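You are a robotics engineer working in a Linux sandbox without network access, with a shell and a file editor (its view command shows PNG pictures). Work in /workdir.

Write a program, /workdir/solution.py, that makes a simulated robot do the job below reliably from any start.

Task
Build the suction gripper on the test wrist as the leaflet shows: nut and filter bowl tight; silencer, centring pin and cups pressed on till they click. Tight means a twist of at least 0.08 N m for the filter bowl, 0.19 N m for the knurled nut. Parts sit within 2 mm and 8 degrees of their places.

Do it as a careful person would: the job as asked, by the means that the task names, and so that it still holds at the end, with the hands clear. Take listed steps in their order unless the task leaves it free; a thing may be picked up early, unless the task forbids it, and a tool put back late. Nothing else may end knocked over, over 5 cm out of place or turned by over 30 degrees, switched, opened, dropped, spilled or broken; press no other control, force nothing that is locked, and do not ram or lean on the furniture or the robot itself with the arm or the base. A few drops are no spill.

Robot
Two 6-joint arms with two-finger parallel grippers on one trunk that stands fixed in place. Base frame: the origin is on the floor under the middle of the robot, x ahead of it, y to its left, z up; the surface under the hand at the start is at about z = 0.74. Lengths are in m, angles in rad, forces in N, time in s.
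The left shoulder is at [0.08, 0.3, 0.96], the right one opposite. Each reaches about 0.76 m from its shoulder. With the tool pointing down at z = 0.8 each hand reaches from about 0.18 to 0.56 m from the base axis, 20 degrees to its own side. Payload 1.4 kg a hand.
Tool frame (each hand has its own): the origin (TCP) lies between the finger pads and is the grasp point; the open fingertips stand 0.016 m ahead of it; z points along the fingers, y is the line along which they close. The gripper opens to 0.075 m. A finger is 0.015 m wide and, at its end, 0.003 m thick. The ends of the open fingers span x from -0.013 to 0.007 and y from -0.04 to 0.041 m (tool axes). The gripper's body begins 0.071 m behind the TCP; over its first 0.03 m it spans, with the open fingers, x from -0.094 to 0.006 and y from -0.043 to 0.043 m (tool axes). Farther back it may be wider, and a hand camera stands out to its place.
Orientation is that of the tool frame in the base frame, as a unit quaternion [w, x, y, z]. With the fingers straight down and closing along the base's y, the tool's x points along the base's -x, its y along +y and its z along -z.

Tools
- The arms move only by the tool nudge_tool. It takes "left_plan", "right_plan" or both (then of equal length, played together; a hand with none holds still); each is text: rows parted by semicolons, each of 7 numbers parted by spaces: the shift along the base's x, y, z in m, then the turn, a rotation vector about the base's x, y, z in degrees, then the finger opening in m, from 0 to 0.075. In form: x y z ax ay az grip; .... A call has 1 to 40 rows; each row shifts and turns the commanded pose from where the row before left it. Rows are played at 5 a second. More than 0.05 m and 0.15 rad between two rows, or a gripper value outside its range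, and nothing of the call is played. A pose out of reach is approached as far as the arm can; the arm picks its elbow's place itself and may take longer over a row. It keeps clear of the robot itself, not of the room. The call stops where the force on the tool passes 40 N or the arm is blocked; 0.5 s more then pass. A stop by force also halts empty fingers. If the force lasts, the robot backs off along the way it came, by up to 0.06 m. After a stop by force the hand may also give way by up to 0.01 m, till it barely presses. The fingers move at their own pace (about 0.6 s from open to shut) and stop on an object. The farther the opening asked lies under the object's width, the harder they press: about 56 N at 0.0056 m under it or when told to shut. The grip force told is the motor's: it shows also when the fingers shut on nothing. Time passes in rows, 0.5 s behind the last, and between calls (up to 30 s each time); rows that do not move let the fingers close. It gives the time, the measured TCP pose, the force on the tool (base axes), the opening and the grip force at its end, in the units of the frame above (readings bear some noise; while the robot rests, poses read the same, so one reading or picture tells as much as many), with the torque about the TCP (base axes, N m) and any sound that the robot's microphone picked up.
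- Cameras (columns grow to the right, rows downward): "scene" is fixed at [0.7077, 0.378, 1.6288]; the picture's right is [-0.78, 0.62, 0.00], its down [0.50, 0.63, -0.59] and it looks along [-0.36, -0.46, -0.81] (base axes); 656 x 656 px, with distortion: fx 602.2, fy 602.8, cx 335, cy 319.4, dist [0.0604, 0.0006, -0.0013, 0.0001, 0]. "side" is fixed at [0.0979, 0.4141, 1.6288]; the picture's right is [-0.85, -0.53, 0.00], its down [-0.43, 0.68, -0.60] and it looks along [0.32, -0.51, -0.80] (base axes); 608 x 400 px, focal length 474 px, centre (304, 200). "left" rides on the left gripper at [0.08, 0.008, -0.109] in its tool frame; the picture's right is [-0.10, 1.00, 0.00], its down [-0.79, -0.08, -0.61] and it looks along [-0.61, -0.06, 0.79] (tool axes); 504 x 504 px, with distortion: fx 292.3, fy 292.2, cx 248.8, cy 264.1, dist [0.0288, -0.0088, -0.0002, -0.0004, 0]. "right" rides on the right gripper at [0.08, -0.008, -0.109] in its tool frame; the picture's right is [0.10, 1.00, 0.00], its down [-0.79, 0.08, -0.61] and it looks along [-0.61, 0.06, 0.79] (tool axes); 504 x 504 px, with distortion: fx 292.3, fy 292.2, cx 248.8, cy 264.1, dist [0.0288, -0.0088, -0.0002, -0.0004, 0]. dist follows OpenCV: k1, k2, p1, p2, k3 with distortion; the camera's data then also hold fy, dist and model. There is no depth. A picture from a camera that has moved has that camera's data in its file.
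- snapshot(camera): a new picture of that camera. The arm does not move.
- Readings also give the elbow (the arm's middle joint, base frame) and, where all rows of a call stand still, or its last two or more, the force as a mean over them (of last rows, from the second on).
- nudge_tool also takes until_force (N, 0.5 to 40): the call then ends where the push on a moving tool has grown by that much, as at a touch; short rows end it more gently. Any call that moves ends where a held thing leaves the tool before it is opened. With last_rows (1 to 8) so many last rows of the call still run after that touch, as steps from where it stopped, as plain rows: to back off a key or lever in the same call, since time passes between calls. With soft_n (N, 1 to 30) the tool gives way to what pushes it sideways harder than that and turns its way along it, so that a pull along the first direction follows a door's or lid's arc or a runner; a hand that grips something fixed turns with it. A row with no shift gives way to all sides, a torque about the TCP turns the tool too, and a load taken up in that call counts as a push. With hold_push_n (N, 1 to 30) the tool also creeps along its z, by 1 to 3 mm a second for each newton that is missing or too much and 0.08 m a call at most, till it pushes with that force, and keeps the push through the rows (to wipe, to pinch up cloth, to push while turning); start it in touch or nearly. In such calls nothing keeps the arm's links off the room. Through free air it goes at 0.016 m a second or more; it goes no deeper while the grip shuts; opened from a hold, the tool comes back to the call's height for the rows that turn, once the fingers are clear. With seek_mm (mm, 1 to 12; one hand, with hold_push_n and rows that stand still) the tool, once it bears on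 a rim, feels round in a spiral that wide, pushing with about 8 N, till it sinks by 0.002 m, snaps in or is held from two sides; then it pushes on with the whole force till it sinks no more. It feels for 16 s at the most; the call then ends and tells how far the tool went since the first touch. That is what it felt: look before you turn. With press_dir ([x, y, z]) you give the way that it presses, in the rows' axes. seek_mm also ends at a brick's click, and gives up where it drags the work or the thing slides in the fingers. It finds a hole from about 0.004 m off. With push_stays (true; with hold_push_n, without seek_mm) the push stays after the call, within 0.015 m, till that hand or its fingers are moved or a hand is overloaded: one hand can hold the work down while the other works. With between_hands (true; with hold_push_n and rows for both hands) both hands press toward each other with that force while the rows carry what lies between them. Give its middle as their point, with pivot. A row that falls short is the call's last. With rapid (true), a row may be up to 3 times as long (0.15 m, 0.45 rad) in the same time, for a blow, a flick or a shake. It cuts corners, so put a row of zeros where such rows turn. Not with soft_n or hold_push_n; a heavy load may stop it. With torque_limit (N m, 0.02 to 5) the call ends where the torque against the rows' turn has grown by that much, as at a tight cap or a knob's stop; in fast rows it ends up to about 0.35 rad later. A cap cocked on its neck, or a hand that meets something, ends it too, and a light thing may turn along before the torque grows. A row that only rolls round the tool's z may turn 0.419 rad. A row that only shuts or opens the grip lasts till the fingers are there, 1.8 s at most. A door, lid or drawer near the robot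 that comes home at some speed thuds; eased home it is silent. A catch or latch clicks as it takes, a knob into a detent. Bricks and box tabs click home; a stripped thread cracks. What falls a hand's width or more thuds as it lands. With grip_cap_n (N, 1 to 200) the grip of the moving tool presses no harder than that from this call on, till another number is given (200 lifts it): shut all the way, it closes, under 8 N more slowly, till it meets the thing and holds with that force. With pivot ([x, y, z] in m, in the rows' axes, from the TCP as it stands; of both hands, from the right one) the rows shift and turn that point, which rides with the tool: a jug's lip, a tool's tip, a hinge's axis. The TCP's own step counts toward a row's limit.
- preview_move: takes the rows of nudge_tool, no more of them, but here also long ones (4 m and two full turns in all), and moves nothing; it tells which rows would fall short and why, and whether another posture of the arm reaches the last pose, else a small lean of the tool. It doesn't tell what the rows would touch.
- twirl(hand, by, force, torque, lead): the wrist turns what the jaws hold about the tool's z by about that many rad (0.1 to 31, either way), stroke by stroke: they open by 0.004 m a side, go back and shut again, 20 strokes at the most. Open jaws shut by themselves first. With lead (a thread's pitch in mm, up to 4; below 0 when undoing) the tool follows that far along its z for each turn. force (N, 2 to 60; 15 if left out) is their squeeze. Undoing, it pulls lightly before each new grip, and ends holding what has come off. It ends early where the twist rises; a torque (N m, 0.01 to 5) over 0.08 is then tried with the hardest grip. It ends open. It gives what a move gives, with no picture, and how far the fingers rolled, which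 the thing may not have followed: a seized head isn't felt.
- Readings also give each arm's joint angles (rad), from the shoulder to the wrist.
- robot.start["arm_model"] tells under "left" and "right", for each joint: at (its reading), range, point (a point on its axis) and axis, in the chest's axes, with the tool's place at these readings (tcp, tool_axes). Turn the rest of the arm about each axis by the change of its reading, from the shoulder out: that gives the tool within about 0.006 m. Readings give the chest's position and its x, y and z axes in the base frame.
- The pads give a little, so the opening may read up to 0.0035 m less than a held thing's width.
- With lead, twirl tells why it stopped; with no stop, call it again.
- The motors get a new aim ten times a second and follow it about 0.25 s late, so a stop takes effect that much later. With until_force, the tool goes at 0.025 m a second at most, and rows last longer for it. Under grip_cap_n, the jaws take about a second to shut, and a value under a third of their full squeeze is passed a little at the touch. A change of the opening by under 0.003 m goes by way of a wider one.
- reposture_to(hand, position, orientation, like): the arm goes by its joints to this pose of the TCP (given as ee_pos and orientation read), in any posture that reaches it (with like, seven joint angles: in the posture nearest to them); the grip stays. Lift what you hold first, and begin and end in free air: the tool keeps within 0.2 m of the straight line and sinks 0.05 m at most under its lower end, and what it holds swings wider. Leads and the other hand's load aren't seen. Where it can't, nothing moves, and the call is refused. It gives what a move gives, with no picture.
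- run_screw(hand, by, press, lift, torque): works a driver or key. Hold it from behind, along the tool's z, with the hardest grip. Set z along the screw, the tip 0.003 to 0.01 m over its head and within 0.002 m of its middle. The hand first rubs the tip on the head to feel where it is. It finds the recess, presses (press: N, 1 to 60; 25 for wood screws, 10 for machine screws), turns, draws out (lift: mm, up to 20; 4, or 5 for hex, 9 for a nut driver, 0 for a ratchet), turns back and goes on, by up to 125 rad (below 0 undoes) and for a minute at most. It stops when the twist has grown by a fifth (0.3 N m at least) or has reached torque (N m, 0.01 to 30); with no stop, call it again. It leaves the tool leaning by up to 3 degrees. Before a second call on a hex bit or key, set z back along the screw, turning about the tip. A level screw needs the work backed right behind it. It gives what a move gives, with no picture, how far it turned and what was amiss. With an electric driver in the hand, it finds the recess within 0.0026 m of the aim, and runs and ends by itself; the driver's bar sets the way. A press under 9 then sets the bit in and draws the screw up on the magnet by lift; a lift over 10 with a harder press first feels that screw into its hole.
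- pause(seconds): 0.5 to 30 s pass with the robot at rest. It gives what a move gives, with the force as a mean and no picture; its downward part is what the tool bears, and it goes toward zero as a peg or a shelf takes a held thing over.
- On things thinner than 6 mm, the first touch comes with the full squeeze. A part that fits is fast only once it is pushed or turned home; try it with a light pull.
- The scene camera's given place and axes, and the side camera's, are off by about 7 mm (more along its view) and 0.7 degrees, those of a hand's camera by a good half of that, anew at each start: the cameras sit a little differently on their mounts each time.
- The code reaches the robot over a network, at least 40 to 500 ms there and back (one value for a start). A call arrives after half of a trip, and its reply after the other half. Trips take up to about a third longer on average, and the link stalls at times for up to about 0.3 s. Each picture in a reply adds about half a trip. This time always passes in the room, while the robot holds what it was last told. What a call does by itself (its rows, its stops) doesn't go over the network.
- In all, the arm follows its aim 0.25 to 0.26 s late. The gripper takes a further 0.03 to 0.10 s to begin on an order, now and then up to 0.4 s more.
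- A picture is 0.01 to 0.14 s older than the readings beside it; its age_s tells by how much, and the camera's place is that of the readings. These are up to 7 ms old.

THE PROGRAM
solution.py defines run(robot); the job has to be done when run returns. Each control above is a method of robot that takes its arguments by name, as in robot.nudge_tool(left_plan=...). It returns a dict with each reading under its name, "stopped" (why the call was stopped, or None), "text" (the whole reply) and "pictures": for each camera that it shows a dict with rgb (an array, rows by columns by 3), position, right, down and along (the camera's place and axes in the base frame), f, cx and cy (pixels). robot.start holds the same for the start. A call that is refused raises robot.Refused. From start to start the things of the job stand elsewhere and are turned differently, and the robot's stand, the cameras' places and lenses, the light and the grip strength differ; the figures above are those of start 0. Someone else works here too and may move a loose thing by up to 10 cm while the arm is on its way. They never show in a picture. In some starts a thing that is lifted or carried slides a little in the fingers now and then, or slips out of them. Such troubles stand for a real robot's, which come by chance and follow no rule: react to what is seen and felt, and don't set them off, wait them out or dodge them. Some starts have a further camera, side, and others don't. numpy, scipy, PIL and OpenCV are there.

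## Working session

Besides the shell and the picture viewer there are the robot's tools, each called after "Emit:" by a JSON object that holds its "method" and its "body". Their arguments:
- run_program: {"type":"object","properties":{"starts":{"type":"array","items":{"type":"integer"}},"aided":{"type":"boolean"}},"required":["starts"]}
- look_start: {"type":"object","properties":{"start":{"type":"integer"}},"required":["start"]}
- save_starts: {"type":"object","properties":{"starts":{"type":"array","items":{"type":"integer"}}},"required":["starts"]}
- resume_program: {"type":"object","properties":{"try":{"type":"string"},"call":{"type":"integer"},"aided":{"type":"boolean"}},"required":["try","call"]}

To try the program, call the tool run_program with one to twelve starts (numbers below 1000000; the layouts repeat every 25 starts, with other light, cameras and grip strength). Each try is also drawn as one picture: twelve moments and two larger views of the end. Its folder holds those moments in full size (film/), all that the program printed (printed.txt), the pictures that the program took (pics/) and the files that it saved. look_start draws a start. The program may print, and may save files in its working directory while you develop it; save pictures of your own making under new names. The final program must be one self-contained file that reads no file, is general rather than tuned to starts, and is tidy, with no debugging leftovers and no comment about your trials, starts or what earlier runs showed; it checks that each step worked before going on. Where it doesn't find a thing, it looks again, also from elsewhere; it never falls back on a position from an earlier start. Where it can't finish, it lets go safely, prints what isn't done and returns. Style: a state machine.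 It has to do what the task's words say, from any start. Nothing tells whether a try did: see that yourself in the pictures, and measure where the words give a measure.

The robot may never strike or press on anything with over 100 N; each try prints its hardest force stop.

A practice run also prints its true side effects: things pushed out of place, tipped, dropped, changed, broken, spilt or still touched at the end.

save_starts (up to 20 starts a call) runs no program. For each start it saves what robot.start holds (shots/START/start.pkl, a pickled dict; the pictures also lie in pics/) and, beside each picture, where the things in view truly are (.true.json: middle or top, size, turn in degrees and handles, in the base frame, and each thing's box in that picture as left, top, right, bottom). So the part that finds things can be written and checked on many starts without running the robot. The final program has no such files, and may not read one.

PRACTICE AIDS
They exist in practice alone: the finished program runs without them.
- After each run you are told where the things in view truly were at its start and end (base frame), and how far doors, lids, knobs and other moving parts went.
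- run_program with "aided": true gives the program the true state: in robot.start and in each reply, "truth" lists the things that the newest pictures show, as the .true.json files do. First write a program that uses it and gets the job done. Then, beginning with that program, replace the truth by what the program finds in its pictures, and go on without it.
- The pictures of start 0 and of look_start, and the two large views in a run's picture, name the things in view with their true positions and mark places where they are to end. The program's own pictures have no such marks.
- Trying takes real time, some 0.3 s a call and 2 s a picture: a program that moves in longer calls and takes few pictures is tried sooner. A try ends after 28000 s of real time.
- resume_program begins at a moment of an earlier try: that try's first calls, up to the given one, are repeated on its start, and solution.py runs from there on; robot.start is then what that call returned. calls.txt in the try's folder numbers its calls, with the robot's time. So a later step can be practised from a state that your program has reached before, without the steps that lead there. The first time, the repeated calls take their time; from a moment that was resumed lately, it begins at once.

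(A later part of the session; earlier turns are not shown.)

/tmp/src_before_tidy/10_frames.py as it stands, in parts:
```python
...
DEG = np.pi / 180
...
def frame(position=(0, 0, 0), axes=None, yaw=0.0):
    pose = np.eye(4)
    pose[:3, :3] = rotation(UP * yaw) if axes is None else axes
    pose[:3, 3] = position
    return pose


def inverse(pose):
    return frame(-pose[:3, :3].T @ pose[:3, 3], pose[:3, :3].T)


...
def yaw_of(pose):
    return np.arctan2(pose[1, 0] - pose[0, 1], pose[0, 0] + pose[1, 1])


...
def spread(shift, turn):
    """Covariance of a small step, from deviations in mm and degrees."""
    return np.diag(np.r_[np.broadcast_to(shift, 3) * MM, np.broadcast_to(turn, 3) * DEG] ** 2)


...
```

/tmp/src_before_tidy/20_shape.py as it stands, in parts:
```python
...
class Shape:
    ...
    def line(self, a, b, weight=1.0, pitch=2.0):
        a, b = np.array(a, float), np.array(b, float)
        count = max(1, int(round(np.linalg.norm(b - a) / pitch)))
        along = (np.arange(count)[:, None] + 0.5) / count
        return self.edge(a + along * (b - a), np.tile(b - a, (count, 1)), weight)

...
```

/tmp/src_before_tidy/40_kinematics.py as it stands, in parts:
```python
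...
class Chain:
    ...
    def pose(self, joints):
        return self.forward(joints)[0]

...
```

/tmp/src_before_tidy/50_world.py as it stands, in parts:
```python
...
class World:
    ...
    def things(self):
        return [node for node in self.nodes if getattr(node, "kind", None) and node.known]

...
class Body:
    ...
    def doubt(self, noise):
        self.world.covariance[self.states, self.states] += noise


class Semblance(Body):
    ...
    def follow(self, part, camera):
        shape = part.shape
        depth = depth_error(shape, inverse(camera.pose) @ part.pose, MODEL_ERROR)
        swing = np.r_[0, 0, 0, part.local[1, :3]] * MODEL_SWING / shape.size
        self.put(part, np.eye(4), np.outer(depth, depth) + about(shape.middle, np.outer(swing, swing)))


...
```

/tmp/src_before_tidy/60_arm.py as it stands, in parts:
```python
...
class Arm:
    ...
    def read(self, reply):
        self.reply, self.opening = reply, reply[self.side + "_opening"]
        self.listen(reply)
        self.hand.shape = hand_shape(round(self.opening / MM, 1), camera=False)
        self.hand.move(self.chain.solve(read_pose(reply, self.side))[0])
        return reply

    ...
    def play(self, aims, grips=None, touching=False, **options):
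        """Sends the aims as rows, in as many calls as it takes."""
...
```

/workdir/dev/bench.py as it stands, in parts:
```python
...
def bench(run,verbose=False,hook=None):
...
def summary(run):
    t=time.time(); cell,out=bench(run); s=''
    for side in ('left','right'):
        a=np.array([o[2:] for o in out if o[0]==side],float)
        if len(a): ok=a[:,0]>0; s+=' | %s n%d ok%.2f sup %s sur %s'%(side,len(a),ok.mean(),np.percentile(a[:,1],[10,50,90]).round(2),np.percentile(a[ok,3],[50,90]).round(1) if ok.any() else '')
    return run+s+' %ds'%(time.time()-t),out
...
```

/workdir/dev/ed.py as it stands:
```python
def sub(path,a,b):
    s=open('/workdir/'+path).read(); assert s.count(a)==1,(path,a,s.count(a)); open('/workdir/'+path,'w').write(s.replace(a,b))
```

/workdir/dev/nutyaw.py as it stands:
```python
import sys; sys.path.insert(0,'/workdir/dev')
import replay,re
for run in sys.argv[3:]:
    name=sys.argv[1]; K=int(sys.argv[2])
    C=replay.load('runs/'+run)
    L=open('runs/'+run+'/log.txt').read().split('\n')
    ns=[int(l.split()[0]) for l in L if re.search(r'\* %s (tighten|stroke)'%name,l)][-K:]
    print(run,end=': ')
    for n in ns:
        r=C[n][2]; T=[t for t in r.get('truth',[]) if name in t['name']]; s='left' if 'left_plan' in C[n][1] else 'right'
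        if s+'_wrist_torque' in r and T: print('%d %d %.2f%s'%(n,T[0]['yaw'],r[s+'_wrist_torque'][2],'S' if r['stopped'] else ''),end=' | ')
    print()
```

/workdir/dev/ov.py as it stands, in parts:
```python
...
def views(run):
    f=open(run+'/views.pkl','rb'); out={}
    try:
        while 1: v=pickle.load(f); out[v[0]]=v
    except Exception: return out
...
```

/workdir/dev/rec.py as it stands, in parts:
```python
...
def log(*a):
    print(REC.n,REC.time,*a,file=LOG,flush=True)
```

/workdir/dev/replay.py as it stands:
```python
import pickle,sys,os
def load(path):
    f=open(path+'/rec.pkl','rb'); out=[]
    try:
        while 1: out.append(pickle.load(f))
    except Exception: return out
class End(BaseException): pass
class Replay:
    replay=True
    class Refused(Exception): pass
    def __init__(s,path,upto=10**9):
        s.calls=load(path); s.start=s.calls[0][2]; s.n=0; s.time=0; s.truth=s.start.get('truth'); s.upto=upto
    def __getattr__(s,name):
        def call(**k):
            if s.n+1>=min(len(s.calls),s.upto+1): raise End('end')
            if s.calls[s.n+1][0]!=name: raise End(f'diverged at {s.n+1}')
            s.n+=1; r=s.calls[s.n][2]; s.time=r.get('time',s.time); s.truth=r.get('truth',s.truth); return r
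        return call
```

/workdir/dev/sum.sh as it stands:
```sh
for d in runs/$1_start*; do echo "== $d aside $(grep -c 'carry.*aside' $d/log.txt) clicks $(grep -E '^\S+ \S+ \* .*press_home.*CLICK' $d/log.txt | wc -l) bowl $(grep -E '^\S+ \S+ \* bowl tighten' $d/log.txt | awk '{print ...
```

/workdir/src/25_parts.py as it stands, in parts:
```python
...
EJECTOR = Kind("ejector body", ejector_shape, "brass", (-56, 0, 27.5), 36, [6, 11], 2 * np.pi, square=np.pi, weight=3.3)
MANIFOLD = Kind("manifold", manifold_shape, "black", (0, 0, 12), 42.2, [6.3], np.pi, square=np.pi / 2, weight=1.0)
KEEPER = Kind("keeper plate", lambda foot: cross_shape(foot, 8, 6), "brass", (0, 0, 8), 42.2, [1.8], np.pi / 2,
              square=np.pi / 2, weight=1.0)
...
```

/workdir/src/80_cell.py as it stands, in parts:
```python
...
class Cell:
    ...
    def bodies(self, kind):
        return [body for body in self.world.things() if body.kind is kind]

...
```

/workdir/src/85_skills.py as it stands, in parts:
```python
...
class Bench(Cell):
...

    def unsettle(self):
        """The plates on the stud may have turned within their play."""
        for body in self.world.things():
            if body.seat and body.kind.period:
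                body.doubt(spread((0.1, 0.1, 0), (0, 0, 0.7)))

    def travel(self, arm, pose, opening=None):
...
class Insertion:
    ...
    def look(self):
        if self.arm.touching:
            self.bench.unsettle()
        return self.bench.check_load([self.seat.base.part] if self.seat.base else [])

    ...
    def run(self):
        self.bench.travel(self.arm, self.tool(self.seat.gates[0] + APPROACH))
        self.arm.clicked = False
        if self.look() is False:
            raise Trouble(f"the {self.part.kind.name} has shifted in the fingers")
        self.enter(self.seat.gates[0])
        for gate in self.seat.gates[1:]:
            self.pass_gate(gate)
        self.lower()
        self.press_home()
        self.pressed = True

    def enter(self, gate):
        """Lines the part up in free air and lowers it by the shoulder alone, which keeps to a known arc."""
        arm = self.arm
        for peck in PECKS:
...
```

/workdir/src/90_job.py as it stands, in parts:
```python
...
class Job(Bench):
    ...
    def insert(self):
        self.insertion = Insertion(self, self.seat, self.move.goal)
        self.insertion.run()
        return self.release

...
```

View /workdir/v/a.png

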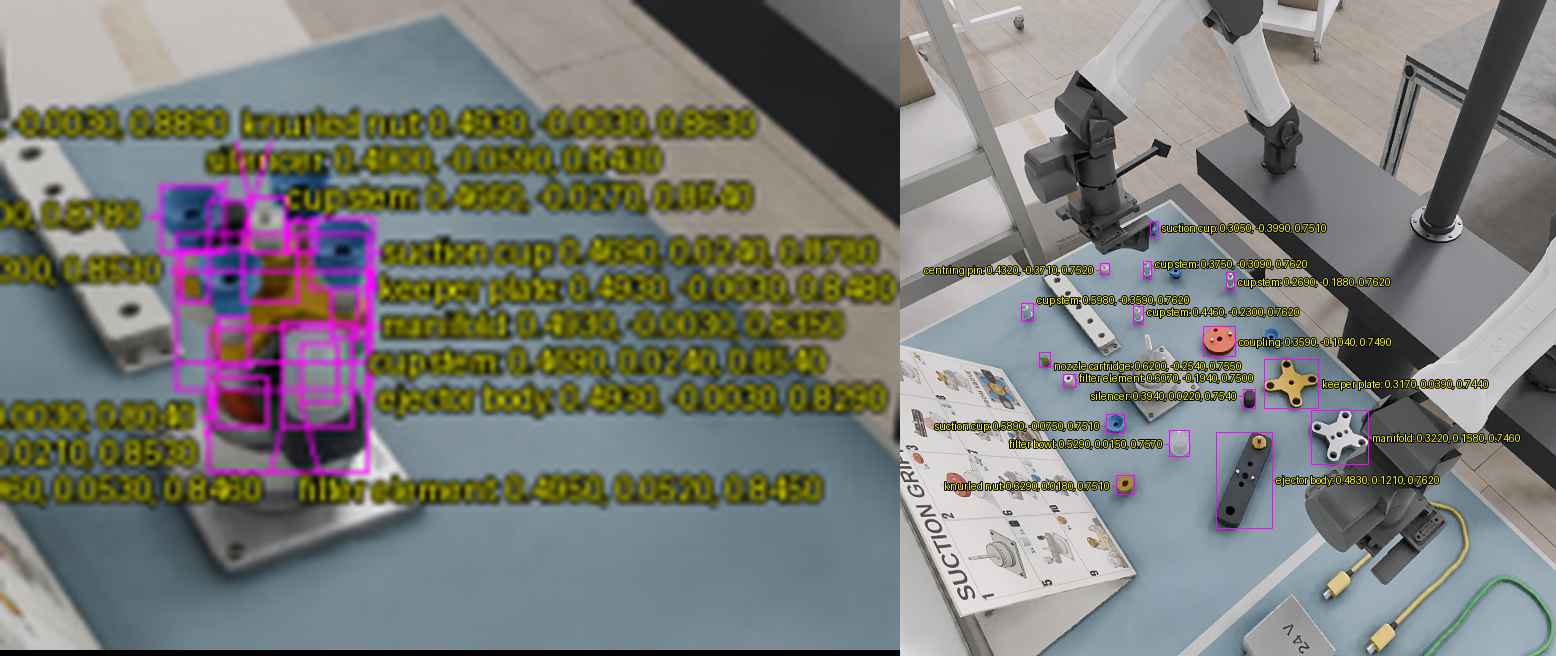

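```bash
cd /workdir; cat > dev/stackyaw.py <<'E'
import sys; sys.path.insert(0,'/workdir/dev')
import replay,re
for run in sys.argv[1:]:
    C=replay.load('runs/'+run)
    L=open('runs/'+run+'/log.txt').read().split('\n')
    tag={}
    for l in L:
        w=l.split()
        if len(w)>4 and w[2]=='*': tag[int(w[0])]=w[3][:4]+'.'+w[4][:3]
    last=None; t=''; print(run,end=': ')
    for n,c in enumerate(C):
        t=tag.get(n,t)
        T={x['name']:x for x in c[2].get('truth',[])}
        if all(k in T for k in ('coupling','ejector body')) and abs(T['ejector body']['centre'][2]-.829)<.002:
            v=tuple(int(((T[k]['yaw']+90+45)%90)-45) if k in T and T[k]['centre'][2]>.8 else 9 for k in ('coupling','ejector body'))
            if v!=last: print(n,t,v,end=' | ')
            last=v
    print()
E
python dev/stackyaw.py 029_start45 029_start58 029_start69 027_start51 2>&1 | cut -c1-900
```

```text
029_start45: 145 body.pas (-1, -1) | 149 body.pre (-1, 0) | 174 elem.ent (-1, -1) | 176 elem.ent (1, 2) | 208 cart.ent (0, -1) | 239 bowl.ent (1, 1) | 241 bowl.low (1, 0) | 258 bowl.str (-1, -2) | 260 bowl.str (-1, -1) | 261 bowl.str (0, 0) | 264 bowl.str (0, 1) | 265 bowl.str (0, 0) | 266 bowl.str (-2, -3) | 268 bowl.str (-2, -2) | 269 bowl.str (0, 1) | 275 bowl.str (0, 0) | 276 bowl.str (-1, -2) | 279 bowl.str (0, 0) | 282 bowl.str (-1, 0) | 284 bowl.str (-1, -2) | 287 bowl.str (0, 1) | 291 bowl.str (0, 0) | 292 bowl.str (-1, -2) | 295 bowl.str (-1, -1) | 301 bowl.str (-2, -3) | 304 bowl.str (0, 1) | 311 bowl.str (0, -1) | 317 bowl.str (0, 0) | 319 bowl.str (-2, -3) | 321 bowl.str (-2, -2) | 322 bowl.str (-2, -3) | 324 bowl.str (-2, -2) | 329 bowl.tig (-2, -3) | 332 bowl.tig (-2, -4) | 333 bowl.tig (-2, -3) | 334 bowl.tig (-2, -2) | 360 sile.ent (-2, -3) | 
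029_start58: 170 body.pas (0, 0) | 196 elem.ent (2, 3) | 223 cart.ent (2, 2) | 225 cart.ent (2, 1) | 227 cart.low (1, 1) | 230 cart.pre (2, 1) | 261 bowl.pre (2, 2) | 270 loca.Tru (2, 1) | 272 bowl.str (1, 2) | 282 bowl.str (0, 1) | 285 bowl.str (2, 2) | 290 bowl.str (1, 0) | 292 bowl.str (2, 3) | 293 bowl.str (1, 2) | 300 bowl.str (2, 2) | 302 bowl.str (1, 2) | 303 bowl.str (1, 1) | 311 bowl.str (1, 0) | 312 bowl.str (-2, -3) | 313 bowl.str (-3, -4) | 314 bowl.str (-2, -4) | 315 bowl.str (-2, -2) | 320 bowl.tig (-2, -3) | 324 bowl.tig (-2, -2) | 345 sile.ent (-2, -3) | 
029_start69: 126 body.pas (0, 0) | 128 body.pas (-1, 0) | 132 body.pre (0, 0) | 150 elem.ent (0, 1) | 182 cart.ent (-1, -1) | 210 bowl.low (0, 0) | 224 loca.Tru (0, -1) | 226 bowl.str (-1, -2) | 236 bowl.str (-1, 0) | 244 bowl.str (-1, -1) | 245 bowl.str (-1, -2) | 246 bowl.str (0, 0) | 254 bowl.str (0, -1) | 256 bowl.str (0, 1) | 265 bowl.str (1, 2) | 266 bowl.str (1, 1) | 267 bowl.str (-2, -4) | 268 bowl.str (-2, -3) | 276 bowl.str (-1, -2) | 277 bowl.tig (-2, -3) | 280 bowl.tig (-2, -4) | 281 bowl.tig (-2, -3) | 282 bowl.tig (-2, -2) | 305 sile.ent (-2, -3) | 309 sile.low (-2, -2) | 453 stem.low (-1, -2) | 647 nut.str (-2, -2) | 663 nut.tig (-2, -3) | 
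027_start51: 191 body.pas (0, 0) | 217 elem.ent (0, 1) | 222 elem.pre (0, 0) | 245 cart.ent (0, -1) | 249 cart.low (0, 1) | 276 bowl.low (2, 2) | 280 bowl.pre (2, 3) | 281 bowl.pre (2, 2) | 291 loca.Tru (2, 3) | 293 bowl.str (1, 2) | 294 bowl.str (1, 1) | 301 bowl.str (1, 2) | 306 bowl.str (-2, -3) | 307 bowl.str (-1, -1) | 313 bowl.str (0, 0) | 315 bowl.str (-1, 0) | 316 bowl.str (-1, -1) | 318 bowl.str (1, 1) | 325 bowl.str (1, 2) | 328 bowl.str (1, 1) | 335 bowl.str (1, 2) | 337 bowl.str (-2, -3) | 341 bowl.str (-2, -2) | 347 bowl.str (-2, -3) | 378 sile.low (-2, -2) | 720 nut.str (-2, -3) | 
```

```bash
cd /workdir; cat > dev/stackest.py <<'E'
import sys,pickle; sys.path.insert(0,'/workdir/dev')
import replay,re,numpy as np
for run in sys.argv[1:]:
    C=replay.load('runs/'+run)
    V=[]; f=open('runs/'+run+'/views.pkl','rb')
    try:
        while 1: V.append(pickle.load(f))
    except Exception: pass
    V={v[0]:v for v in V}
    L=open('runs/'+run+'/log.txt').read().split('\n')
    print(run,end=': '); seen={}
    for l in L:
        w=l.split()
        if len(w)>4 and w[2]=='*' and (w[4] in('press_home','square_up') and w[3] in('mani','plat','stem','pin') or w[3]=='nut' and w[4]=='enter'):
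            n=int(w[0]); P={b[0]:b[1] for b in V[n][5]}
            y=lambda p:np.degrees(np.arctan2(p[1,0],p[0,0]))
            T={x['name']:x for x in C[n][2].get('truth',[])}
            print(n,w[3]+'.'+w[4][:2],'%.1f'%(y(P['ejector body'])-y(P['test wrist'])),int(T['ejector body']['yaw']+90) if 'ejector body' in T else '',end=' | ')
    print()
E
python dev/stackest.py 029_start45 029_start58 029_start69 029_start5 027_start51 027_start52 027_start57 027_start64 2>&1 | cut -c1-400
```

```text
029_start45: 423 mani.pr -2.7 -3 | 481 stem.pr -2.8 -3 | 510 stem.pr -2.7 -3 | 541 stem.pr -3.5 -3 | 572 stem.pr -2.9 -3 | 638 plat.pr -2.1 -3 | 660 nut.en -2.2 -3 | 868 pin.pr -2.7 -3 | 870 pin.pr -2.7 -3 | 872 pin.pr -2.7 -3 | 
029_start58: 397 mani.pr -2.6 -3 | 433 stem.pr -2.1 -3 | 461 stem.pr -2.4 -3 | 490 stem.pr -2.5 -3 | 518 stem.pr -2.5 -3 | 564 plat.pr -1.8 -3 | 582 nut.en -1.9 -3 | 745 pin.pr -3.1 -3 | 748 pin.pr -3.1 -3 | 
029_start69: 339 mani.pr -2.0 -2 | 370 stem.pr -1.6 -2 | 398 stem.pr -2.0 -2 | 422 stem.pr -2.0 -2 | 454 stem.pr -2.0 -2 | 486 plat.pr -1.3 -2 | 504 nut.en -1.4 -2 | 716 pin.pr -2.9 -3 | 718 pin.pr -2.9 -3 | 720 pin.pr -2.9 -3 | 
029_start5: 391 mani.pr -2.8 -3 | 421 stem.pr -2.5 -3 | 449 stem.pr -2.6 -3 | 484 stem.pr -2.1 -3 | 515 stem.pr -2.2 -3 | 573 plat.pr -2.4 -3 | 595 nut.en -2.4 -3 | 807 pin.pr -2.7 -3 | 809 pin.pr -2.7 -3 | 811 pin.pr -2.8 -3 | 
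027_start51: 419 mani.pr -2.4 -2 | 447 stem.pr -2.5 -2 | 480 stem.pr -2.4 -2 | 506 stem.pr -2.5 -2 | 535 stem.pr -2.5 -2 | 568 plat.pr -2.4 -2 | 586 nut.en -2.4 -2 | 760 pin.pr -2.9 -3 | 762 pin.pr -2.9 -3 | 764 pin.pr -2.9 -3 | 
027_start52: 363 mani.pr -2.7 -3 | 403 stem.pr -2.2 -3 | 431 stem.pr -2.7 -3 | 456 stem.pr -1.9 -3 | 483 stem.pr -1.9 -3 | 539 plat.pr -2.0 -3 | 559 nut.en -2.1 -3 | 737 pin.pr -2.5 -3 | 739 pin.pr -2.6 -3 | 741 pin.pr -2.5 -3 | 
027_start57: 510 mani.pr -2.6 -3 | 535 stem.pr -2.1 -3 | 563 stem.pr -2.8 -3 | 589 stem.pr -2.6 -3 | 613 stem.pr -2.6 -3 | 676 plat.pr -2.5 -3 | 694 nut.en -2.5 -3 | 891 pin.pr -2.6 -3 | 894 pin.pr -2.8 -3 | 897 pin.pr -2.8 -3 | 
027_start64: 405 mani.pr -2.5 -3 | 483 stem.pr -1.9 -2 | 511 stem.pr -1.5 -2 | 570 stem.pr -1.3 -2 | 598 stem.pr -1.6 -2 | 654 plat.pr -1.6 -2 | 675 nut.en -1.7 -2 | 850 pin.pr -2.3 -3 | 852 pin.pr -2.4 -3 | 854 pin.pr -2.4 -3 | 
```

```bash
cd /workdir; export OMP_NUM_THREADS=1 OPENBLAS_NUM_THREADS=1
cp -r src /tmp/src_029; python - <<'E'
import sys; sys.path.insert(0,'/workdir/dev')
from ed import sub
f='src/85_skills.py'
sub(f,'''    def unsettle(self):
        """The plates on the stud may have turned within their play."""
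        for body in self.world.things():
            if body.seat and body.kind.period:
                body.doubt(spread((0.1, 0.1, 0), (0, 0, 0.7)))
''','''    def unsettle(self, turn=0.7):
        """The plates on the stud may have turned within their play."""
        for body in self.world.things():
            if body.seat and body.kind.period:
                body.doubt(spread((0.1, 0.1, 0), (0, 0, turn)))
''')
sub(f,'''        self.pressed = True

''','''        self.pressed = True
        if self.seat.kind in (MANIFOLD, KEEPER):
            self.square_up()

''')
open(f,'a').write('''
    def square_up(self):
        """Turns the plates under the part back to the middle of their play, which screwing takes them out of."""
        arm, ejector = self.arm, next(body for body in self.bench.bodies(EJECTOR) if body.seat)
        for _ in range(5):
            askew, centre = yaw_of(inverse(self.bench.wrist.pose) @ ejector.pose), self.part.pose[:3, 3]
            if abs(askew) < 0.6 * DEG:
                break
            turn = frame(centre, yaw=-np.clip(askew, -2.5 * DEG, 2.5 * DEG)) @ frame(-centre)
            arm.follow(arm.line(turn @ arm.hand.pose, 0.002), force=1)
            self.bench.unsettle(1.0)
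            self.look()
''')
E
python build.py dev/trace.py; timeout 500 python dev/mock.py 1 | tail -5; grep -E "TROUBLE|BUG" log.txt /tmp/*/log.txt 2>/dev/null | head
```

```text
The suction gripper is built.
calls 769 sim 1155.2 cpu 88
/tmp/rp/log.txt:82 166.1 ===== TROUBLE the suction cup isn't where it was
/tmp/rp/log.txt:161 303.2 ===== TROUBLE the hand doesn't get down to the nozzle cartridge
```

Emit:
{"method": "run_program", "body": {"starts": [73,71,59,67], "aided": true}}

```text
start 73: the program ran to its end; ended at 1947 s after 1012 calls; force stops 0; side effects: none; picture: runs/030_start73/film.png
truly, at the start (base frame, m): coupling middle [0.307, 0.019, 0.749], turned -39.0 degrees; ejector body middle [0.403, 0.199, 0.762], turned 178.0 degrees; nozzle cartridge middle [0.493, -0.188, 0.755], turned -129.0 degrees; filter element middle [0.588, -0.207, 0.75], turned 145.0 degrees; manifold middle [0.387, 0.349, 0.746], turned -106.0 degrees; keeper plate middle [0.684, 0.258, 0.744], turned 53.0 degrees; cup stem middle [0.603, 0.06, 0.762], turned -151.0 degrees; cup stem middle [0.469, 0.137, 0.762], turned -103.0 degrees; cup stem middle [0.353, -0.287, 0.762], turned 99.0 degrees; cup stem middle [0.299, -0.285, 0.762], turned -56.0 degrees; silencer middle [0.616, -0.144, 0.754], turned 44.0 degrees; filter bowl middle [0.614, -0.016, 0.757], turned -106.0 degrees; knurled nut middle [0.374, -0.065, 0.751], turned -128.0 degrees; centring pin middle [0.457, -0.108, 0.752], turned -13.0 degrees; suction cup middle [0.582, -0.065, 0.751], turned 93.0 degrees; suction cup middle [0.414, -0.201, 0.751], turned -48.0 degrees
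truly, at the end (base frame, m): coupling middle [0.493, -0.003, 0.804], turned -91.0 degrees; ejector body middle [0.493, -0.003, 0.829], turned -90.0 degrees; nozzle cartridge middle [0.493, -0.059, 0.83], turned -102.0 degrees; filter element middle [0.493, 0.053, 0.845], turned -171.0 degrees; manifold middle [0.493, -0.003, 0.835], turned -89.0 degrees; keeper plate middle [0.493, -0.003, 0.848], turned 91.0 degrees; cup stem middle [0.519, -0.028, 0.853], turned -168.0 degrees; cup stem middle [0.518, 0.023, 0.853], turned -123.0 degrees; cup stem middle [0.468, -0.028, 0.853], turned 125.0 degrees; cup stem middle [0.467, 0.022, 0.853], turned -55.0 degrees; silencer middle [0.493, -0.059, 0.843], turned 60.0 degrees; filter bowl middle [0.493, 0.053, 0.846], turned -121.0 degrees; knurled nut middle [0.493, -0.003, 0.863], turned 122.0 degrees; centring pin middle [0.493, -0.003, 0.889], turned 7.0 degrees; suction cup middle [0.467, 0.022, 0.878], turned 17.0 degrees; suction cup middle [0.468, -0.028, 0.878], turned -41.0 degrees
The suction gripper is built.
calls 1012 sim 1946.5 cpu 331

start 71: the program ran to its end; ended at 1652 s after 850 calls; force stops 0; side effects: none; picture: runs/030_start71/film.png
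truly, at the start (base frame, m): coupling middle [0.35, -0.099, 0.749], turned -78.0 degrees; ejector body middle [0.292, -0.194, 0.762], turned -175.0 degrees; nozzle cartridge middle [0.468, -0.31, 0.755], turned -53.0 degrees; filter element middle [0.54, -0.089, 0.75], turned -61.0 degrees; manifold middle [0.34, 0.089, 0.746], turned -45.0 degrees; keeper plate middle [0.541, -0.014, 0.744], turned 85.0 degrees; cup stem middle [0.37, -0.46, 0.762], turned -21.0 degrees; cup stem middle [0.269, -0.439, 0.762], turned -7.0 degrees; cup stem middle [0.594, -0.497, 0.762], turned 144.0 degrees; cup stem middle [0.258, -0.255, 0.762], turned -94.0 degrees; silencer middle [0.463, -0.47, 0.754], turned -6.0 degrees; filter bowl middle [0.61, -0.433, 0.757], turned -87.0 degrees; knurled nut middle [0.604, -0.133, 0.751], turned 109.0 degrees; centring pin middle [0.373, -0.363, 0.752], turned 77.0 degrees; suction cup middle [0.439, -0.11, 0.751], turned 70.0 degrees; suction cup middle [0.386, -0.272, 0.751], turned 33.0 degrees
truly, at the end (base frame, m): coupling middle [0.493, -0.203, 0.804], turned -91.0 degrees; ejector body middle [0.493, -0.203, 0.829], turned -91.0 degrees; nozzle cartridge middle [0.492, -0.259, 0.83], turned 31.0 degrees; filter element middle [0.494, -0.147, 0.845], turned -62.0 degrees; manifold middle [0.493, -0.203, 0.835], turned -90.0 degrees; keeper plate middle [0.493, -0.203, 0.848], turned 90.0 degrees; cup stem middle [0.518, -0.229, 0.853], turned 33.0 degrees; cup stem middle [0.468, -0.177, 0.854], turned 79.0 degrees; cup stem middle [0.467, -0.228, 0.853], turned 177.0 degrees; cup stem middle [0.519, -0.178, 0.853], turned -125.0 degrees; silencer middle [0.492, -0.259, 0.843], turned 37.0 degrees; filter bowl middle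 [0.494, -0.147, 0.846], turned -62.0 degrees; knurled nut middle [0.493, -0.203, 0.863], turned 46.0 degrees; centring pin middle [0.493, -0.203, 0.889], turned 94.0 degrees; suction cup middle [0.519, -0.178, 0.878], turned 39.0 degrees; suction cup middle [0.518, -0.229, 0.878], turned 6.0 degrees
The suction gripper is built.
calls 850 sim 1651.9 cpu 271

start 59: the program ran to its end; ended at 1622 s after 800 calls; force stops 0; side effects: none; picture: runs/030_start59/film.png
truly, at the start (base frame, m): coupling middle [0.279, -0.218, 0.749], turned -41.0 degrees; ejector body middle [0.528, -0.067, 0.762], turned -159.0 degrees; nozzle cartridge middle [0.324, -0.597, 0.755], turned 147.0 degrees; filter element middle [0.232, -0.528, 0.75], turned 116.0 degrees; manifold middle [0.244, -0.068, 0.746], turned 14.0 degrees; keeper plate middle [0.387, -0.086, 0.744], turned -36.0 degrees; cup stem middle [0.533, -0.327, 0.762], turned 74.0 degrees; cup stem middle [0.365, -0.179, 0.762], turned 99.0 degrees; cup stem middle [0.355, -0.43, 0.762], turned 4.0 degrees; cup stem middle [0.513, -0.45, 0.762], turned 1.0 degrees; silencer middle [0.379, -0.551, 0.754], turned -112.0 degrees; filter bowl middle [0.266, -0.665, 0.757], turned -170.0 degrees; knurled nut middle [0.396, -0.246, 0.751], turned -95.0 degrees; centring pin middle [0.228, -0.319, 0.752], turned -11.0 degrees; suction cup middle [0.549, -0.507, 0.751], turned -47.0 degrees; suction cup middle [0.54, -0.375, 0.751], turned 171.0 degrees
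truly, at the end (base frame, m): coupling middle [0.443, -0.353, 0.804], turned -92.0 degrees; ejector body middle [0.443, -0.353, 0.829], turned -91.0 degrees; nozzle cartridge middle [0.442, -0.41, 0.83], turned 167.0 degrees; filter element middle [0.444, -0.297, 0.845], turned 123.0 degrees; manifold middle [0.443, -0.353, 0.835], turned -91.0 degrees; keeper plate middle [0.443, -0.353, 0.848], turned -91.0 degrees; cup stem middle [0.468, -0.379, 0.853], turned 23.0 degrees; cup stem middle [0.417, -0.378, 0.854], turned 55.0 degrees; cup stem middle [0.418, -0.327, 0.854], turned 55.0 degrees; cup stem middle [0.469, -0.328, 0.853], turned 33.0 degrees; silencer middle [0.442, -0.409, 0.843], turned -83.0 degrees; filter bowl middle [0.444, -0.297, 0.846], turned -108.0 degrees; knurled nut middle [0.443, -0.353, 0.863], turned 71.0 degrees; centring pin middle [0.443, -0.353, 0.889], turned -55.0 degrees; suction cup middle [0.469, -0.328, 0.878], turned -23.0 degrees; suction cup middle [0.418, -0.327, 0.878], turned 94.0 degrees
The suction gripper is built.
calls 800 sim 1622.3 cpu 263

start 67: the program ran to its end; ended at 2190 s after 1215 calls; force stops 0; side effects: none; picture: runs/030_start67/film.png
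truly, at the start (base frame, m): coupling middle [0.315, 0.222, 0.749], turned -20.0 degrees; ejector body middle [0.477, 0.134, 0.762], turned -153.0 degrees; nozzle cartridge middle [0.33, -0.247, 0.755], turned -167.0 degrees; filter element middle [0.252, -0.013, 0.75], turned 148.0 degrees; manifold middle [0.391, 0.022, 0.746], turned 170.0 degrees; keeper plate middle [0.456, 0.274, 0.744], turned 175.0 degrees; cup stem middle [0.443, -0.309, 0.762], turned 166.0 degrees; cup stem middle [0.381, -0.186, 0.762], turned -144.0 degrees; cup stem middle [0.463, -0.163, 0.762], turned -88.0 degrees; cup stem middle [0.304, -0.31, 0.762], turned -39.0 degrees; silencer middle [0.458, -0.208, 0.754], turned 19.0 degrees; filter bowl middle [0.618, -0.14, 0.757], turned 6.0 degrees; knurled nut middle [0.598, 0.066, 0.751], turned 179.0 degrees; centring pin middle [0.656, -0.281, 0.752], turned -34.0 degrees; suction cup middle [0.328, -0.172, 0.751], turned 85.0 degrees; suction cup middle [0.287, -0.255, 0.751], turned -12.0 degrees
truly, at the end (base frame, m): coupling middle [0.493, -0.003, 0.804], turned -91.0 degrees; ejector body middle [0.493, -0.003, 0.829], turned -91.0 degrees; nozzle cartridge middle [0.492, -0.059, 0.83], turned -147.0 degrees; filter element middle [0.494, 0.053, 0.845], turned -169.0 degrees; manifold middle [0.493, -0.003, 0.835], turned -90.0 degrees; keeper plate middle [0.493, -0.003, 0.848], turned 90.0 degrees; cup stem middle [0.468, -0.028, 0.853], turned -169.0 degrees; cup stem middle [0.518, 0.023, 0.853], turned -124.0 degrees; cup stem middle [0.518, -0.028, 0.853], turned -79.0 degrees; cup stem middle [0.468, 0.023, 0.853], turned 56.0 degrees; silencer middle [0.492, -0.059, 0.843], turned 29.0 degrees; filter bowl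 middle [0.494, 0.053, 0.846], turned 24.0 degrees; knurled nut middle [0.493, -0.003, 0.863], turned 52.0 degrees; centring pin middle [0.493, -0.003, 0.889], turned -7.0 degrees; suction cup middle [0.518, -0.028, 0.878], turned 28.0 degrees; suction cup middle [0.519, 0.023, 0.878], turned -18.0 degrees
The suction gripper is built.
calls 1215 sim 2189.7 cpu 418
```

```bash
cd /workdir; bash dev/sum.sh 030; python dev/stackest.py 030_start73 030_start71 030_start59 030_start67 | cut -c1-520
```

```text
== runs/030_start59 aside 0 clicks 6 bowl 0.24 0.27 0.35 0.40  nut(15) 0.30 0.34 0.35 0.32  800 1622.3 ===== finish 18
154 298.8 # slid cart [ 0.   0.1  0.1 -0.8 -0.  -4.5] True
308 620.4 # slid mani [ 0.4 -0.2 -2.4  0.   7.7 -0. ] True
686 1412.8 # slid cup [-0.  -0.  -0.   0.7 -0.   3.7] True
== runs/030_start67 aside 7 clicks 6 bowl 0.30 0.32 0.32  nut(24) 0.34 0.39 0.32 0.44  1215 2189.7 ===== finish 18
186 342.3 # slid cart [ 0.1  0.3 -0.2  0.4  0.1  3.2] True
211 381.4 ===== TROUBLE the hand doesn't get down to the filter bowl
388 719.0 # slid mani [-1.2  0.1  1.2 -0.2 -6.6 -0.2] True
436 802.8 ===== TROUBLE the manifold doesn't go home
473 873.0 ===== TROUBLE the manifold doesn't go home
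497 915.8 # slid mani [-0.8  0.   1.3 -0.1 -6.1 -0.5] True
560 1002.9 ===== TROUBLE stopped in row 9 (right hand): the held thing left the tool; the commanded pose is now the measured one
561 1004.1 # forget mani [0.437, -0.007, 0.893] True
576 1026.6 # slid mani [-0.8 -0.1  1.3  0.3 -5.7 -0. ] True
751 1313.6 ===== TROUBLE stopped in row 7 (left hand): the held thing left the tool; the commanded pose is now the measured one
752 1314.7 # forget plat [0.459, 0.274, 0.77] True
1162 2081.2 # slid cup [ 2.1 -0.   1.   0.   0.  -0. ] True
== runs/030_start71 aside 1 clicks 6 bowl 0.28 0.28 0.31 0.37  nut(6) 0.40 0.40 0.40 0.45  850 1651.9 ===== finish 18
423 800.0 # slid stem [-0.  -0.1 -0.   0.7 -0.   3.7] True
755 1479.6 # slid cup [-2.8  0.  -0.6 -0.1 -0.2  0. ] True
836 1624.7 # slid cup [ 0.1 -0.   0.1  2.2  0.1  5.5] True
== runs/030_start73 aside 2 clicks 6 bowl 0.18 0.22 0.34 0.38  nut(20) 0.39 0.38 0.43 0.45  1012 1946.5 ===== finish 18
408 782.8 # forget pin [0.368, 0.382, 0.74] True
494 930.9 # slid stem [-1.8 -0.2 -0.5  0.7 -2.8 -0.3] True
600 1111.6 # slid plat [-1.6  0.2 -0.5  0.1 -0.4  0.2] True
872 1690.4 ===== TROUBLE the suction cup isn't where it was
873 1692.8 # forget cup [0.582, -0.067, 0.74] True
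030_start73: 436 mani.pr -2.6 -3 | 438 mani.sq -1.9 -2 | 440 mani.sq -0.8 0 | 442 mani.sq 1.1 1 | 444 mani.sq 1.0 0 | 446 mani.sq 0.9 0 | 479 stem.pr -0.3 0 | 508 stem.pr -0.3 0 | 536 stem.pr 0.4 0 | 562 stem.pr 0.3 0 | 620 plat.pr 0.3 0 | 641 nut.en 0.3 0 | 860 pin.pr -1.1 0 | 862 pin.pr -1.1 0 | 864 pin.pr -1.1 0 | 866 pin.pr -1.0 0 | 
030_start71: 347 mani.pr -2.6 -3 | 349 mani.sq -1.9 -2 | 351 mani.sq 0.2 0 | 381 stem.pr 0.1 0 | 407 stem.pr -0.3 0 | 434 stem.pr -0.3 0 | 465 stem.pr -0.3 0 | 497 plat.pr -0.3 0 | 520 nut.en -0.3 0 | 705 pin.pr -1.3 -1 | 707 pin.pr -1.3 -1 | 709 pin.pr -1.3 -1 | 
030_start59: 324 mani.pr -2.7 -3 | 326 mani.sq -2.3 -2 | 328 mani.sq -0.5 0 | 354 stem.pr -0.3 0 | 382 stem.pr 0.2 0 | 408 stem.pr 0.3 0 | 434 stem.pr 0.3 0 | 462 plat.pr 0.2 0 | 480 nut.en 0.1 0 | 666 pin.pr -1.3 -1 | 668 pin.pr -1.3 -1 | 670 pin.pr -1.4 -1 | 
030_start67: 429 mani.pr -2.6 -3 | 432 mani.pr -2.5 -2 | 435 mani.pr -2.6 -3 | 466 mani.pr -2.5 -3 | 469 mani.pr -2.4 -3 | 472 mani.pr -2.6 -3 | 614 mani.pr -2.9 -3 | 616 mani.sq -2.3 -2 | 618 mani.sq -0.2 0 | 646 stem.pr 0.6 0 | 674 stem.pr 0.5 0 | 702 stem.pr 0.7 0 | 733 stem.pr 0.8 0 | 821 plat.pr 0.8 0 | 823 plat.sq 0.7 0 | 825 plat.sq 0.6 0 | 827 plat.sq 0.7 0 | 829 plat.sq 0.6 0 | 850 nut.en 0.6 0 | 1089 pin.pr -1.1 -1 | 1091 pin.pr -1.1 -1 | 1093 pin.pr -1.0 -1 | 
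```

```bash
cd /workdir; awk '$1>=378 && $1<=618' runs/030_start67/log.txt | grep -E "=====|\* |# slid" | cut -c1-140
```

```text
378 701.4 * locate True [ 0.6 -0.4 89.9  1.1 -2.5  0. ]
378 701.4 ===== check done
378 701.4 ===== choose approach mani home cost 1.5 right psi 25 [0.392, 0.022, 0.739]
388 719.0 # slid mani [-1.2  0.1  1.2 -0.2 -6.6 -0.2] True
388 719.0 ===== carry mani aside cost 1.9 right psi 18
398 733.1 ===== choose approach mani home cost 1.4 right psi 25 [0.305, -0.001, 0.74]
409 747.5 ===== carry mani home cost 1.1 right psi 23
411 753.0 * mani run True [ -2.9   5.2 165.1   0.5  -0.4   1. ] [-8.7, -6.5, -3.9] 
413 756.0 * mani enter True [ -2.    2.9 148.1   0.1  -0.1   0.3] [-1.5, -0.6, 0.2] 
419 765.4 * mani enter? True [ -0.2   0.8 145.7  -0.1  -0.9  -0.3] [-4.7, -2.2, 0.4] 
421 770.5 * mani enter? True [ -1.7  -0.2 128.3  -1.    0.2  -0.3] [-4.1, -3.8, -0.2] 
423 773.7 * mani pass_gate True [-1.7  0.3 93.4 -0.5  0.3 -0.1] [3.6, 2.4, 1.2] 
425 776.4 * mani pass_gate? True [-1.7  0.3 91.2 -0.  -0.2 -0. ] [6.9, 5.5, 2.7] 
427 779.1 * mani lower True [-1.8  0.3 91.2 -0.  -0.1 -0. ] [-8.7, -6.6, 0.4] 
429 782.3 * mani press_home True [-1.8  0.2 91.2  0.   0.   0. ] [-3.7, -3.2, 2.6] 
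432 789.6 * mani press_home True [-1.9  0.3 91.1  0.1  0.1 -0.1] [-2.9, -2.5, 7.1] 
435 796.9 * mani press_home True [-1.9  0.3 91.1  0.3 -0.1 -0.1] [5.0, 3.6, 8.4] 
436 802.8 ===== TROUBLE the manifold doesn't go home
439 807.2 ===== carry mani home cost 2.6 right psi 23
441 810.2 * mani run True [  0.2   1.7 164.4   0.3  -0.1  -0. ] [-8.9, -6.7, -3.9] 
443 813.2 * mani enter True [ -0.    1.3 147.9   0.1  -0.   -0. ] [8.4, 7.2, 0.5] 
446 817.7 * mani enter? True [  0.6  -0.  146.2  -0.3  -0.4  -0.2] [-4.7, -4.0, 1.4] 
448 823.0 * mani enter? True [  0.7   0.  146.1  -0.4  -0.4  -0.2] [-6.1, -5.3, 3.1] 
452 828.4 * mani enter True [ -0.6   2.6 148.6   0.2   0.3   0.1] [8.3, 6.8, 0.4] 
456 834.6 * mani enter? True [ -0.1  -0.6 145.2  -0.8   0.    0.3] [-0.9, 2.0, 4.0] 
458 839.8 * mani enter? True [ -2.   -0.3 127.2  -1.4   1.5   0.4] [-7.4, -5.1, -0.4] 
460 842.9 * mani pass_gate True [-1.6  0.3 95.7 -0.3  0.7 -0. ] [7.3, 6.4, -0.7] 
462 846.1 * mani pass_gate? True [-1.8  0.2 91.  -0.   0.2 -0.1] [4.6, 4.0, 1.0] 
464 848.9 * mani lower True [-1.7  0.2 91.1 -0.   0.2 -0.1] [-2.9, -0.9, 4.6] 
466 852.0 * mani press_home True [-1.8  0.2 91.1 -0.   0.2 -0.1] [-0.3, 1.1, 6.8] 
469 859.6 * mani press_home True [-1.9  0.4 91.   0.   0.2 -0.2] [6.1, 3.6, 5.5] 
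472 867.0 * mani press_home True [-2.   0.3 91.   0.3  0.2 -0.1] [5.4, 4.7, 9.5] 
473 873.0 ===== TROUBLE the manifold doesn't go home
476 877.3 ===== carry mani aside cost 3.0 right psi 23
486 896.5 ===== choose approach mani home cost 2.1 right psi 25 [0.343, 0.098, 0.74]
497 915.8 # slid mani [-0.8  0.   1.3 -0.1 -6.1 -0.5] True
497 915.8 ===== carry mani aside cost 2.2 right psi 18
507 930.9 ===== choose approach mani home cost 1.8 right psi 25 [0.304, -0.005, 0.74]
517 944.3 ===== carry mani aside cost 2.2 right psi 23
527 957.9 ===== choose approach mani home cost 1.8 right psi 25 [0.305, -0.003, 0.74]
537 971.0 ===== carry mani aside cost 2.2 right psi 23
547 984.6 ===== choose approach mani home cost 1.8 right psi 25 [0.305, -0.002, 0.74]
557 997.7 ===== carry mani home cost 1.2 right psi 24
560 1002.9 ===== TROUBLE stopped in row 9 (right hand): the held thing left the tool; the commanded pose is now the measured one
562 1006.1 ===== choose g  
562 1006.1 ===== survey ['manifold']
566 1011.9 ===== choose approach mani home cost 1.7 right psi 25 [0.343, 0.013, 0.74]
576 1026.6 # slid mani [-0.8 -0.1  1.3  0.3 -5.7 -0. ] True
576 1026.6 ===== carry mani aside cost 2.2 right psi 19
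586 1040.8 ===== choose approach mani home cost 1.8 right psi 25 [0.305, -0.002, 0.74]
596 1054.3 ===== carry mani home cost 1.3 right psi 24
598 1059.2 * mani run True [ -0.3  -2.8 161.7  -0.6  -0.3  -0.9] [-9.1, -5.0, -3.6] 
600 1062.0 * mani enter True [  0.3  -1.2 144.3  -0.3   0.4  -0.4] [-1.8, -0.9, 1.2] 
606 1071.3 * mani enter? True [  0.3  -0.1 144.    0.5  -0.4   0.3] [-6.5, -3.8, 0.2] 
608 1076.8 * mani enter? True [ -0.4  -1.4 123.4  -0.5   1.1   0.1] [2.8, 1.5, 0.1] 
610 1079.8 * mani pass_gate True [-0.  -0.8 94.7  0.2  0.2 -0.2] [9.8, 4.1, -1.1] 
612 1082.8 * mani pass_gate? True [-0.2 -1.3 89.9  0.1  0.1 -0.1] [2.5, -0.3, 6.6] 
614 1085.4 * mani press_home True [ 0.  -0.9 89.9  0.1  0.2 -0.1] [-8.2, -6.0, 0.9] 
616 1088.6 * mani square_up True [-0.2 -1.  90.1 -0.1  0.4  1.6] [-8.0, -3.7, -1.3] 
618 1091.5 * mani square_up True [-0.2 -1.  90.7 -0.3  0.6  1.6] [-8.6, -3.8, -3.2] 
```

```bash
cd /workdir; awk '$1>=380 && $1<=389 || $1>=426 && $1<=436' runs/030_start67/log.txt | grep -vE "\* " | cut -c1-175;  awk '$1>=203 && $1<=212' runs/030_start67/log.txt | cut -c1-175
```

```text
380 707.7   look mani:+0.61/352/1 wris:+0.44/337/2 5/5 true [0.391, 0.022, 0.746] [0.74, 0.752] yaw 170.0 tilt 0 err [ 0.6 -0.1 -0.5]
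381 710.5     follow take 5 r lag [-7, 23, 18, -24, -13, -11] F [0.8, -1.1, 2.1] T [-0.03, 0.07, 0.07] op 55.8/0  
382 710.5   look mani:+0.56/329/0 wris:+0.41/318/5 3/4 coup:-0.28/35/1 true [0.391, 0.022, 0.746] [0.74, 0.752] yaw 170.0 tilt 0 err [ 0.6 -0.1 -0.5]
383 713.4     follow take 6 r lag [-7, 24, 10, -14, 11, 8] F [0.2, -0.4, 2.7] T [-0.1, 0.02, -0.04] op 55.8/0  
384 713.4   look mani:+0.52/311/1 wris:-0.35/280/1 2/3 true [0.391, 0.022, 0.746] [0.74, 0.752] yaw 170.0 tilt 0 err [ 0.6 -0.1 -0.5]
385 715.5     relax grip 3 r lag [-4, -3, -1, -6, 0, -1] F [0.0, -1.0, -0.5] T [-0.02, 0.0, 0.03] op 55.8/0  
386 717.0     set_grip relax 1 r lag [-5, -1, -2, -3, 1, 0] F [-1.1, -1.0, 1.2] T [-0.06, -0.07, -0.01] op 42.3/56  
387 719.0     follow lift 7 r lag [0, -32, -23, 11, 12, 6] F [-0.4, -0.3, -4.1] T [0.04, -0.07, -0.04] op 41.9/53  
388 719.0   look mani:+0.54/245/5 wris:+0.40/316/1 3/5 body:-0.48/63/13 coup:-0.28/36/2 true [0.391, 0.024, 0.777] [0.766, 0.787] yaw 170.0 tilt 7 err [ 1.1 -0.4 -0.6]
388 719.0 # slid mani [-1.2  0.1  1.2 -0.2 -6.6 -0.2] True
388 719.0 ===== carry mani aside cost 1.9 right psi 18
389 722.6     follow travel_to 6 r lag [-12, -29, 10, -20, -22, -22] F [3.6, 3.5, -2.6] T [-0.03, 0.05, 0.04] op 41.9/53  
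426 779.1     follow lower 4 r lag [2, 34, -24, -14, 11, 5] F [-8.7, -6.6, 0.4] T [0.06, 0.0, -0.06] op 41.3/54  
427 779.1   look mani:+0.46/209/0 wris:+0.53/533/1 5/5 true [0.493, -0.003, 0.836] [0.828, 0.844] yaw 87.0 tilt 3 err [-0.6  0.1  0.8]
428 782.3     follow press_home 5 r lag [0, 42, -13, 17, 9, 4] F [-3.7, -3.2, 2.6] T [0.07, -0.01, -0.02] op 41.3/54  
429 782.3   look mani:+0.46/209/0 wris:+0.52/535/1 5/5 true [0.493, -0.003, 0.836] [0.828, 0.844] yaw 87.0 tilt 3 err [-0.6  0.   0.8]
430 788.0     wiggle press_home 19 r lag [-3, 37, 3, 10, 0, -6] F [-0.8, -0.9, 5.9] T [0.06, 0.08, 0.04] op 41.3/54  
431 789.6     follow press_home 5 r lag [-2, 58, 4, 6, -10, 3] F [-2.9, -2.5, 7.1] T [0.14, 0.17, 0.04] op 41.3/54  
432 789.6   look mani:+0.46/209/0 wris:+0.52/541/2 5/5 true [0.493, -0.003, 0.836] [0.828, 0.843] yaw 87.0 tilt 3 err [-0.6  0.1  0.7]
433 795.3     wiggle press_home 19 r lag [-4, 50, 25, 15, 5, -7] F [-3.0, -2.8, 6.2] T [0.15, 0.05, 0.06] op 41.3/55  
434 796.9     follow press_home 5 r lag [-1, 42, 36, 29, -3, 3] F [5.0, 3.6, 8.4] T [-0.12, 0.22, 0.06] op 41.3/54  
435 796.9   look mani:+0.46/209/0 wris:+0.53/546/2 5/5 true [0.493, -0.003, 0.836] [0.828, 0.844] yaw 87.0 tilt 3 err [-0.6  0.2  0.7]
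436 802.8     wiggle press_home 19 r lag [-3, 75, 33, 45, 11, -7] F [-4.6, -4.4, 8.8] T [0.06, 0.07, 0.04] op 41.3/54  
436 802.8 ===== TROUBLE the manifold doesn't go home
203 370.5     follow take 4 r lag [-2, 25, 14, -21, -14, 8] F [0.1, 0.6, 2.3] T [0.02, 0.1, -0.02] op 42.6/0  
204 370.5   look bowl:+0.63/155/0  3/3 true [0.618, -0.14, 0.757] [0.74, 0.773] yaw 6.0 tilt 0 err [ 1.   0.8 -1.4]
205 372.9     follow take 7 r lag [-3, 23, 21, -24, -16, 8] F [1.4, 0.2, 2.4] T [0.03, 0.07, -0.05] op 42.6/0  
206 374.6     inch trim 5 r lag [-4, 19, 13, -18, -15, 8] F [2.1, 0.9, 0.7] T [0.03, 0.07, -0.06] op 42.6/0  
207 376.1     inch trim 5 r lag [-2, -28, 4, -10, -12, 9] F [6.3, 1.7, -1.7] T [0.04, 0.09, 0.01] op 42.6/0  
208 377.7     inch trim 5 r lag [-1, -36, 5, -13, -7, 9] F [1.9, 0.0, -2.0] T [0.05, 0.03, -0.02] op 42.6/0  
209 377.7   look bowl:+0.51/155/1  3/3 true [0.618, -0.14, 0.757] [0.74, 0.773] yaw 6.0 tilt 0 err [ 0.9  0.8 -1.4]
210 379.9     inch trim 5 r lag [-1, -32, -17, 10, 16, 8] F [-1.3, -0.4, -3.9] T [-0.02, -0.08, -0.05] op 42.6/0  
211 381.4     inch trim 5 r lag [-2, -34, 26, -32, 12, 7] F [4.2, 1.2, -1.5] T [-0.05, 0.03, -0.05] op 42.6/0  
211 381.4 ===== TROUBLE the hand doesn't get down to the filter bowl
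212 382.6     relax recover 3 r lag [0, 2, -3, 0, -1, -1] F [-7.5, -2.2, -1.1] T [-0.02, -0.02, -0.02] op 42.6/0  
```

```bash
cd /workdir; python dev/nutyaw.py nut 17 030_start59 030_start67 029_start45; grep -E "\* nut tighten" runs/030_start59/log.txt | tail -12 | awk '{print $9}' | tr '\n' ' '; grep -B1 -E "\* nut tighten" runs/030_start59/log.txt | grep -v "\* nut" | tail -4 | cut -c1-170
```

```text
030_start59: 601 109 0.11 | 608 109 0.06 | 610 -121 0.06 | 618 -122 0.06 | 621 101 0.00 | 629 100 0.25 | 630 99 0.23 | 631 98 0.26 | 632 96 0.25 | 633 94 0.26 | 634 92 0.30 | 635 89 0.30 | 636 86 0.27 | 637 83 0.30 | 638 79 0.34 | 639 75 0.35 | 640 71 0.32 | 
030_start67: 1031 109 0.24 | 1032 104 0.21 | 1033 98 0.26 | 1041 97 0.11 | 1044 95 0.03 | 1052 93 0.28 | 1053 90 0.27 | 1054 88 0.29 | 1055 85 0.33 | 1056 82 0.30 | 1057 79 0.34 | 1058 75 0.30 | 1059 71 0.36 | 1060 67 0.34 | 1061 62 0.39 | 1062 57 0.32 | 1063 52 0.44 | 
029_start45: 806 -66 0.12 | 815 -65 0.05 | 816 146 0.06 | 823 149 0.06 | 824 1 0.27 | 831 -1 0.26 | 832 -4 0.32 | 833 -6 0.29 | 834 -8 0.28 | 835 -11 0.29 | 836 -14 0.32 | 837 -17 0.36 | 838 -21 0.33 | 839 -25 0.34 | 840 -29 0.36 | 841 -34 0.37 | 842 -39 0.40 | 
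angle angle angle angle angle angle angle angle angle angle angle angle 637 1325.9     follow turn 7 r lag [8, 22, -12, 5, -9, -40] F [-7.2, 1.1, 0.0] T [0.06, 0.0, 0.3] op 23.6/54  
638 1328.2     follow turn 8 r lag [8, 22, -10, 3, -8, -40] F [-6.3, 1.0, 0.5] T [0.04, -0.06, 0.34] op 23.6/55  
639 1330.5     follow turn 8 r lag [9, -17, 13, -12, -9, -43] F [5.2, 0.0, 0.8] T [0.08, 0.08, 0.35] op 23.5/54  
640 1332.9     follow turn 8 r lag [10, -18, 16, 5, -8, -47] F [5.5, -1.0, 0.8] T [0.02, 0.04, 0.32] op 23.5/55  
```

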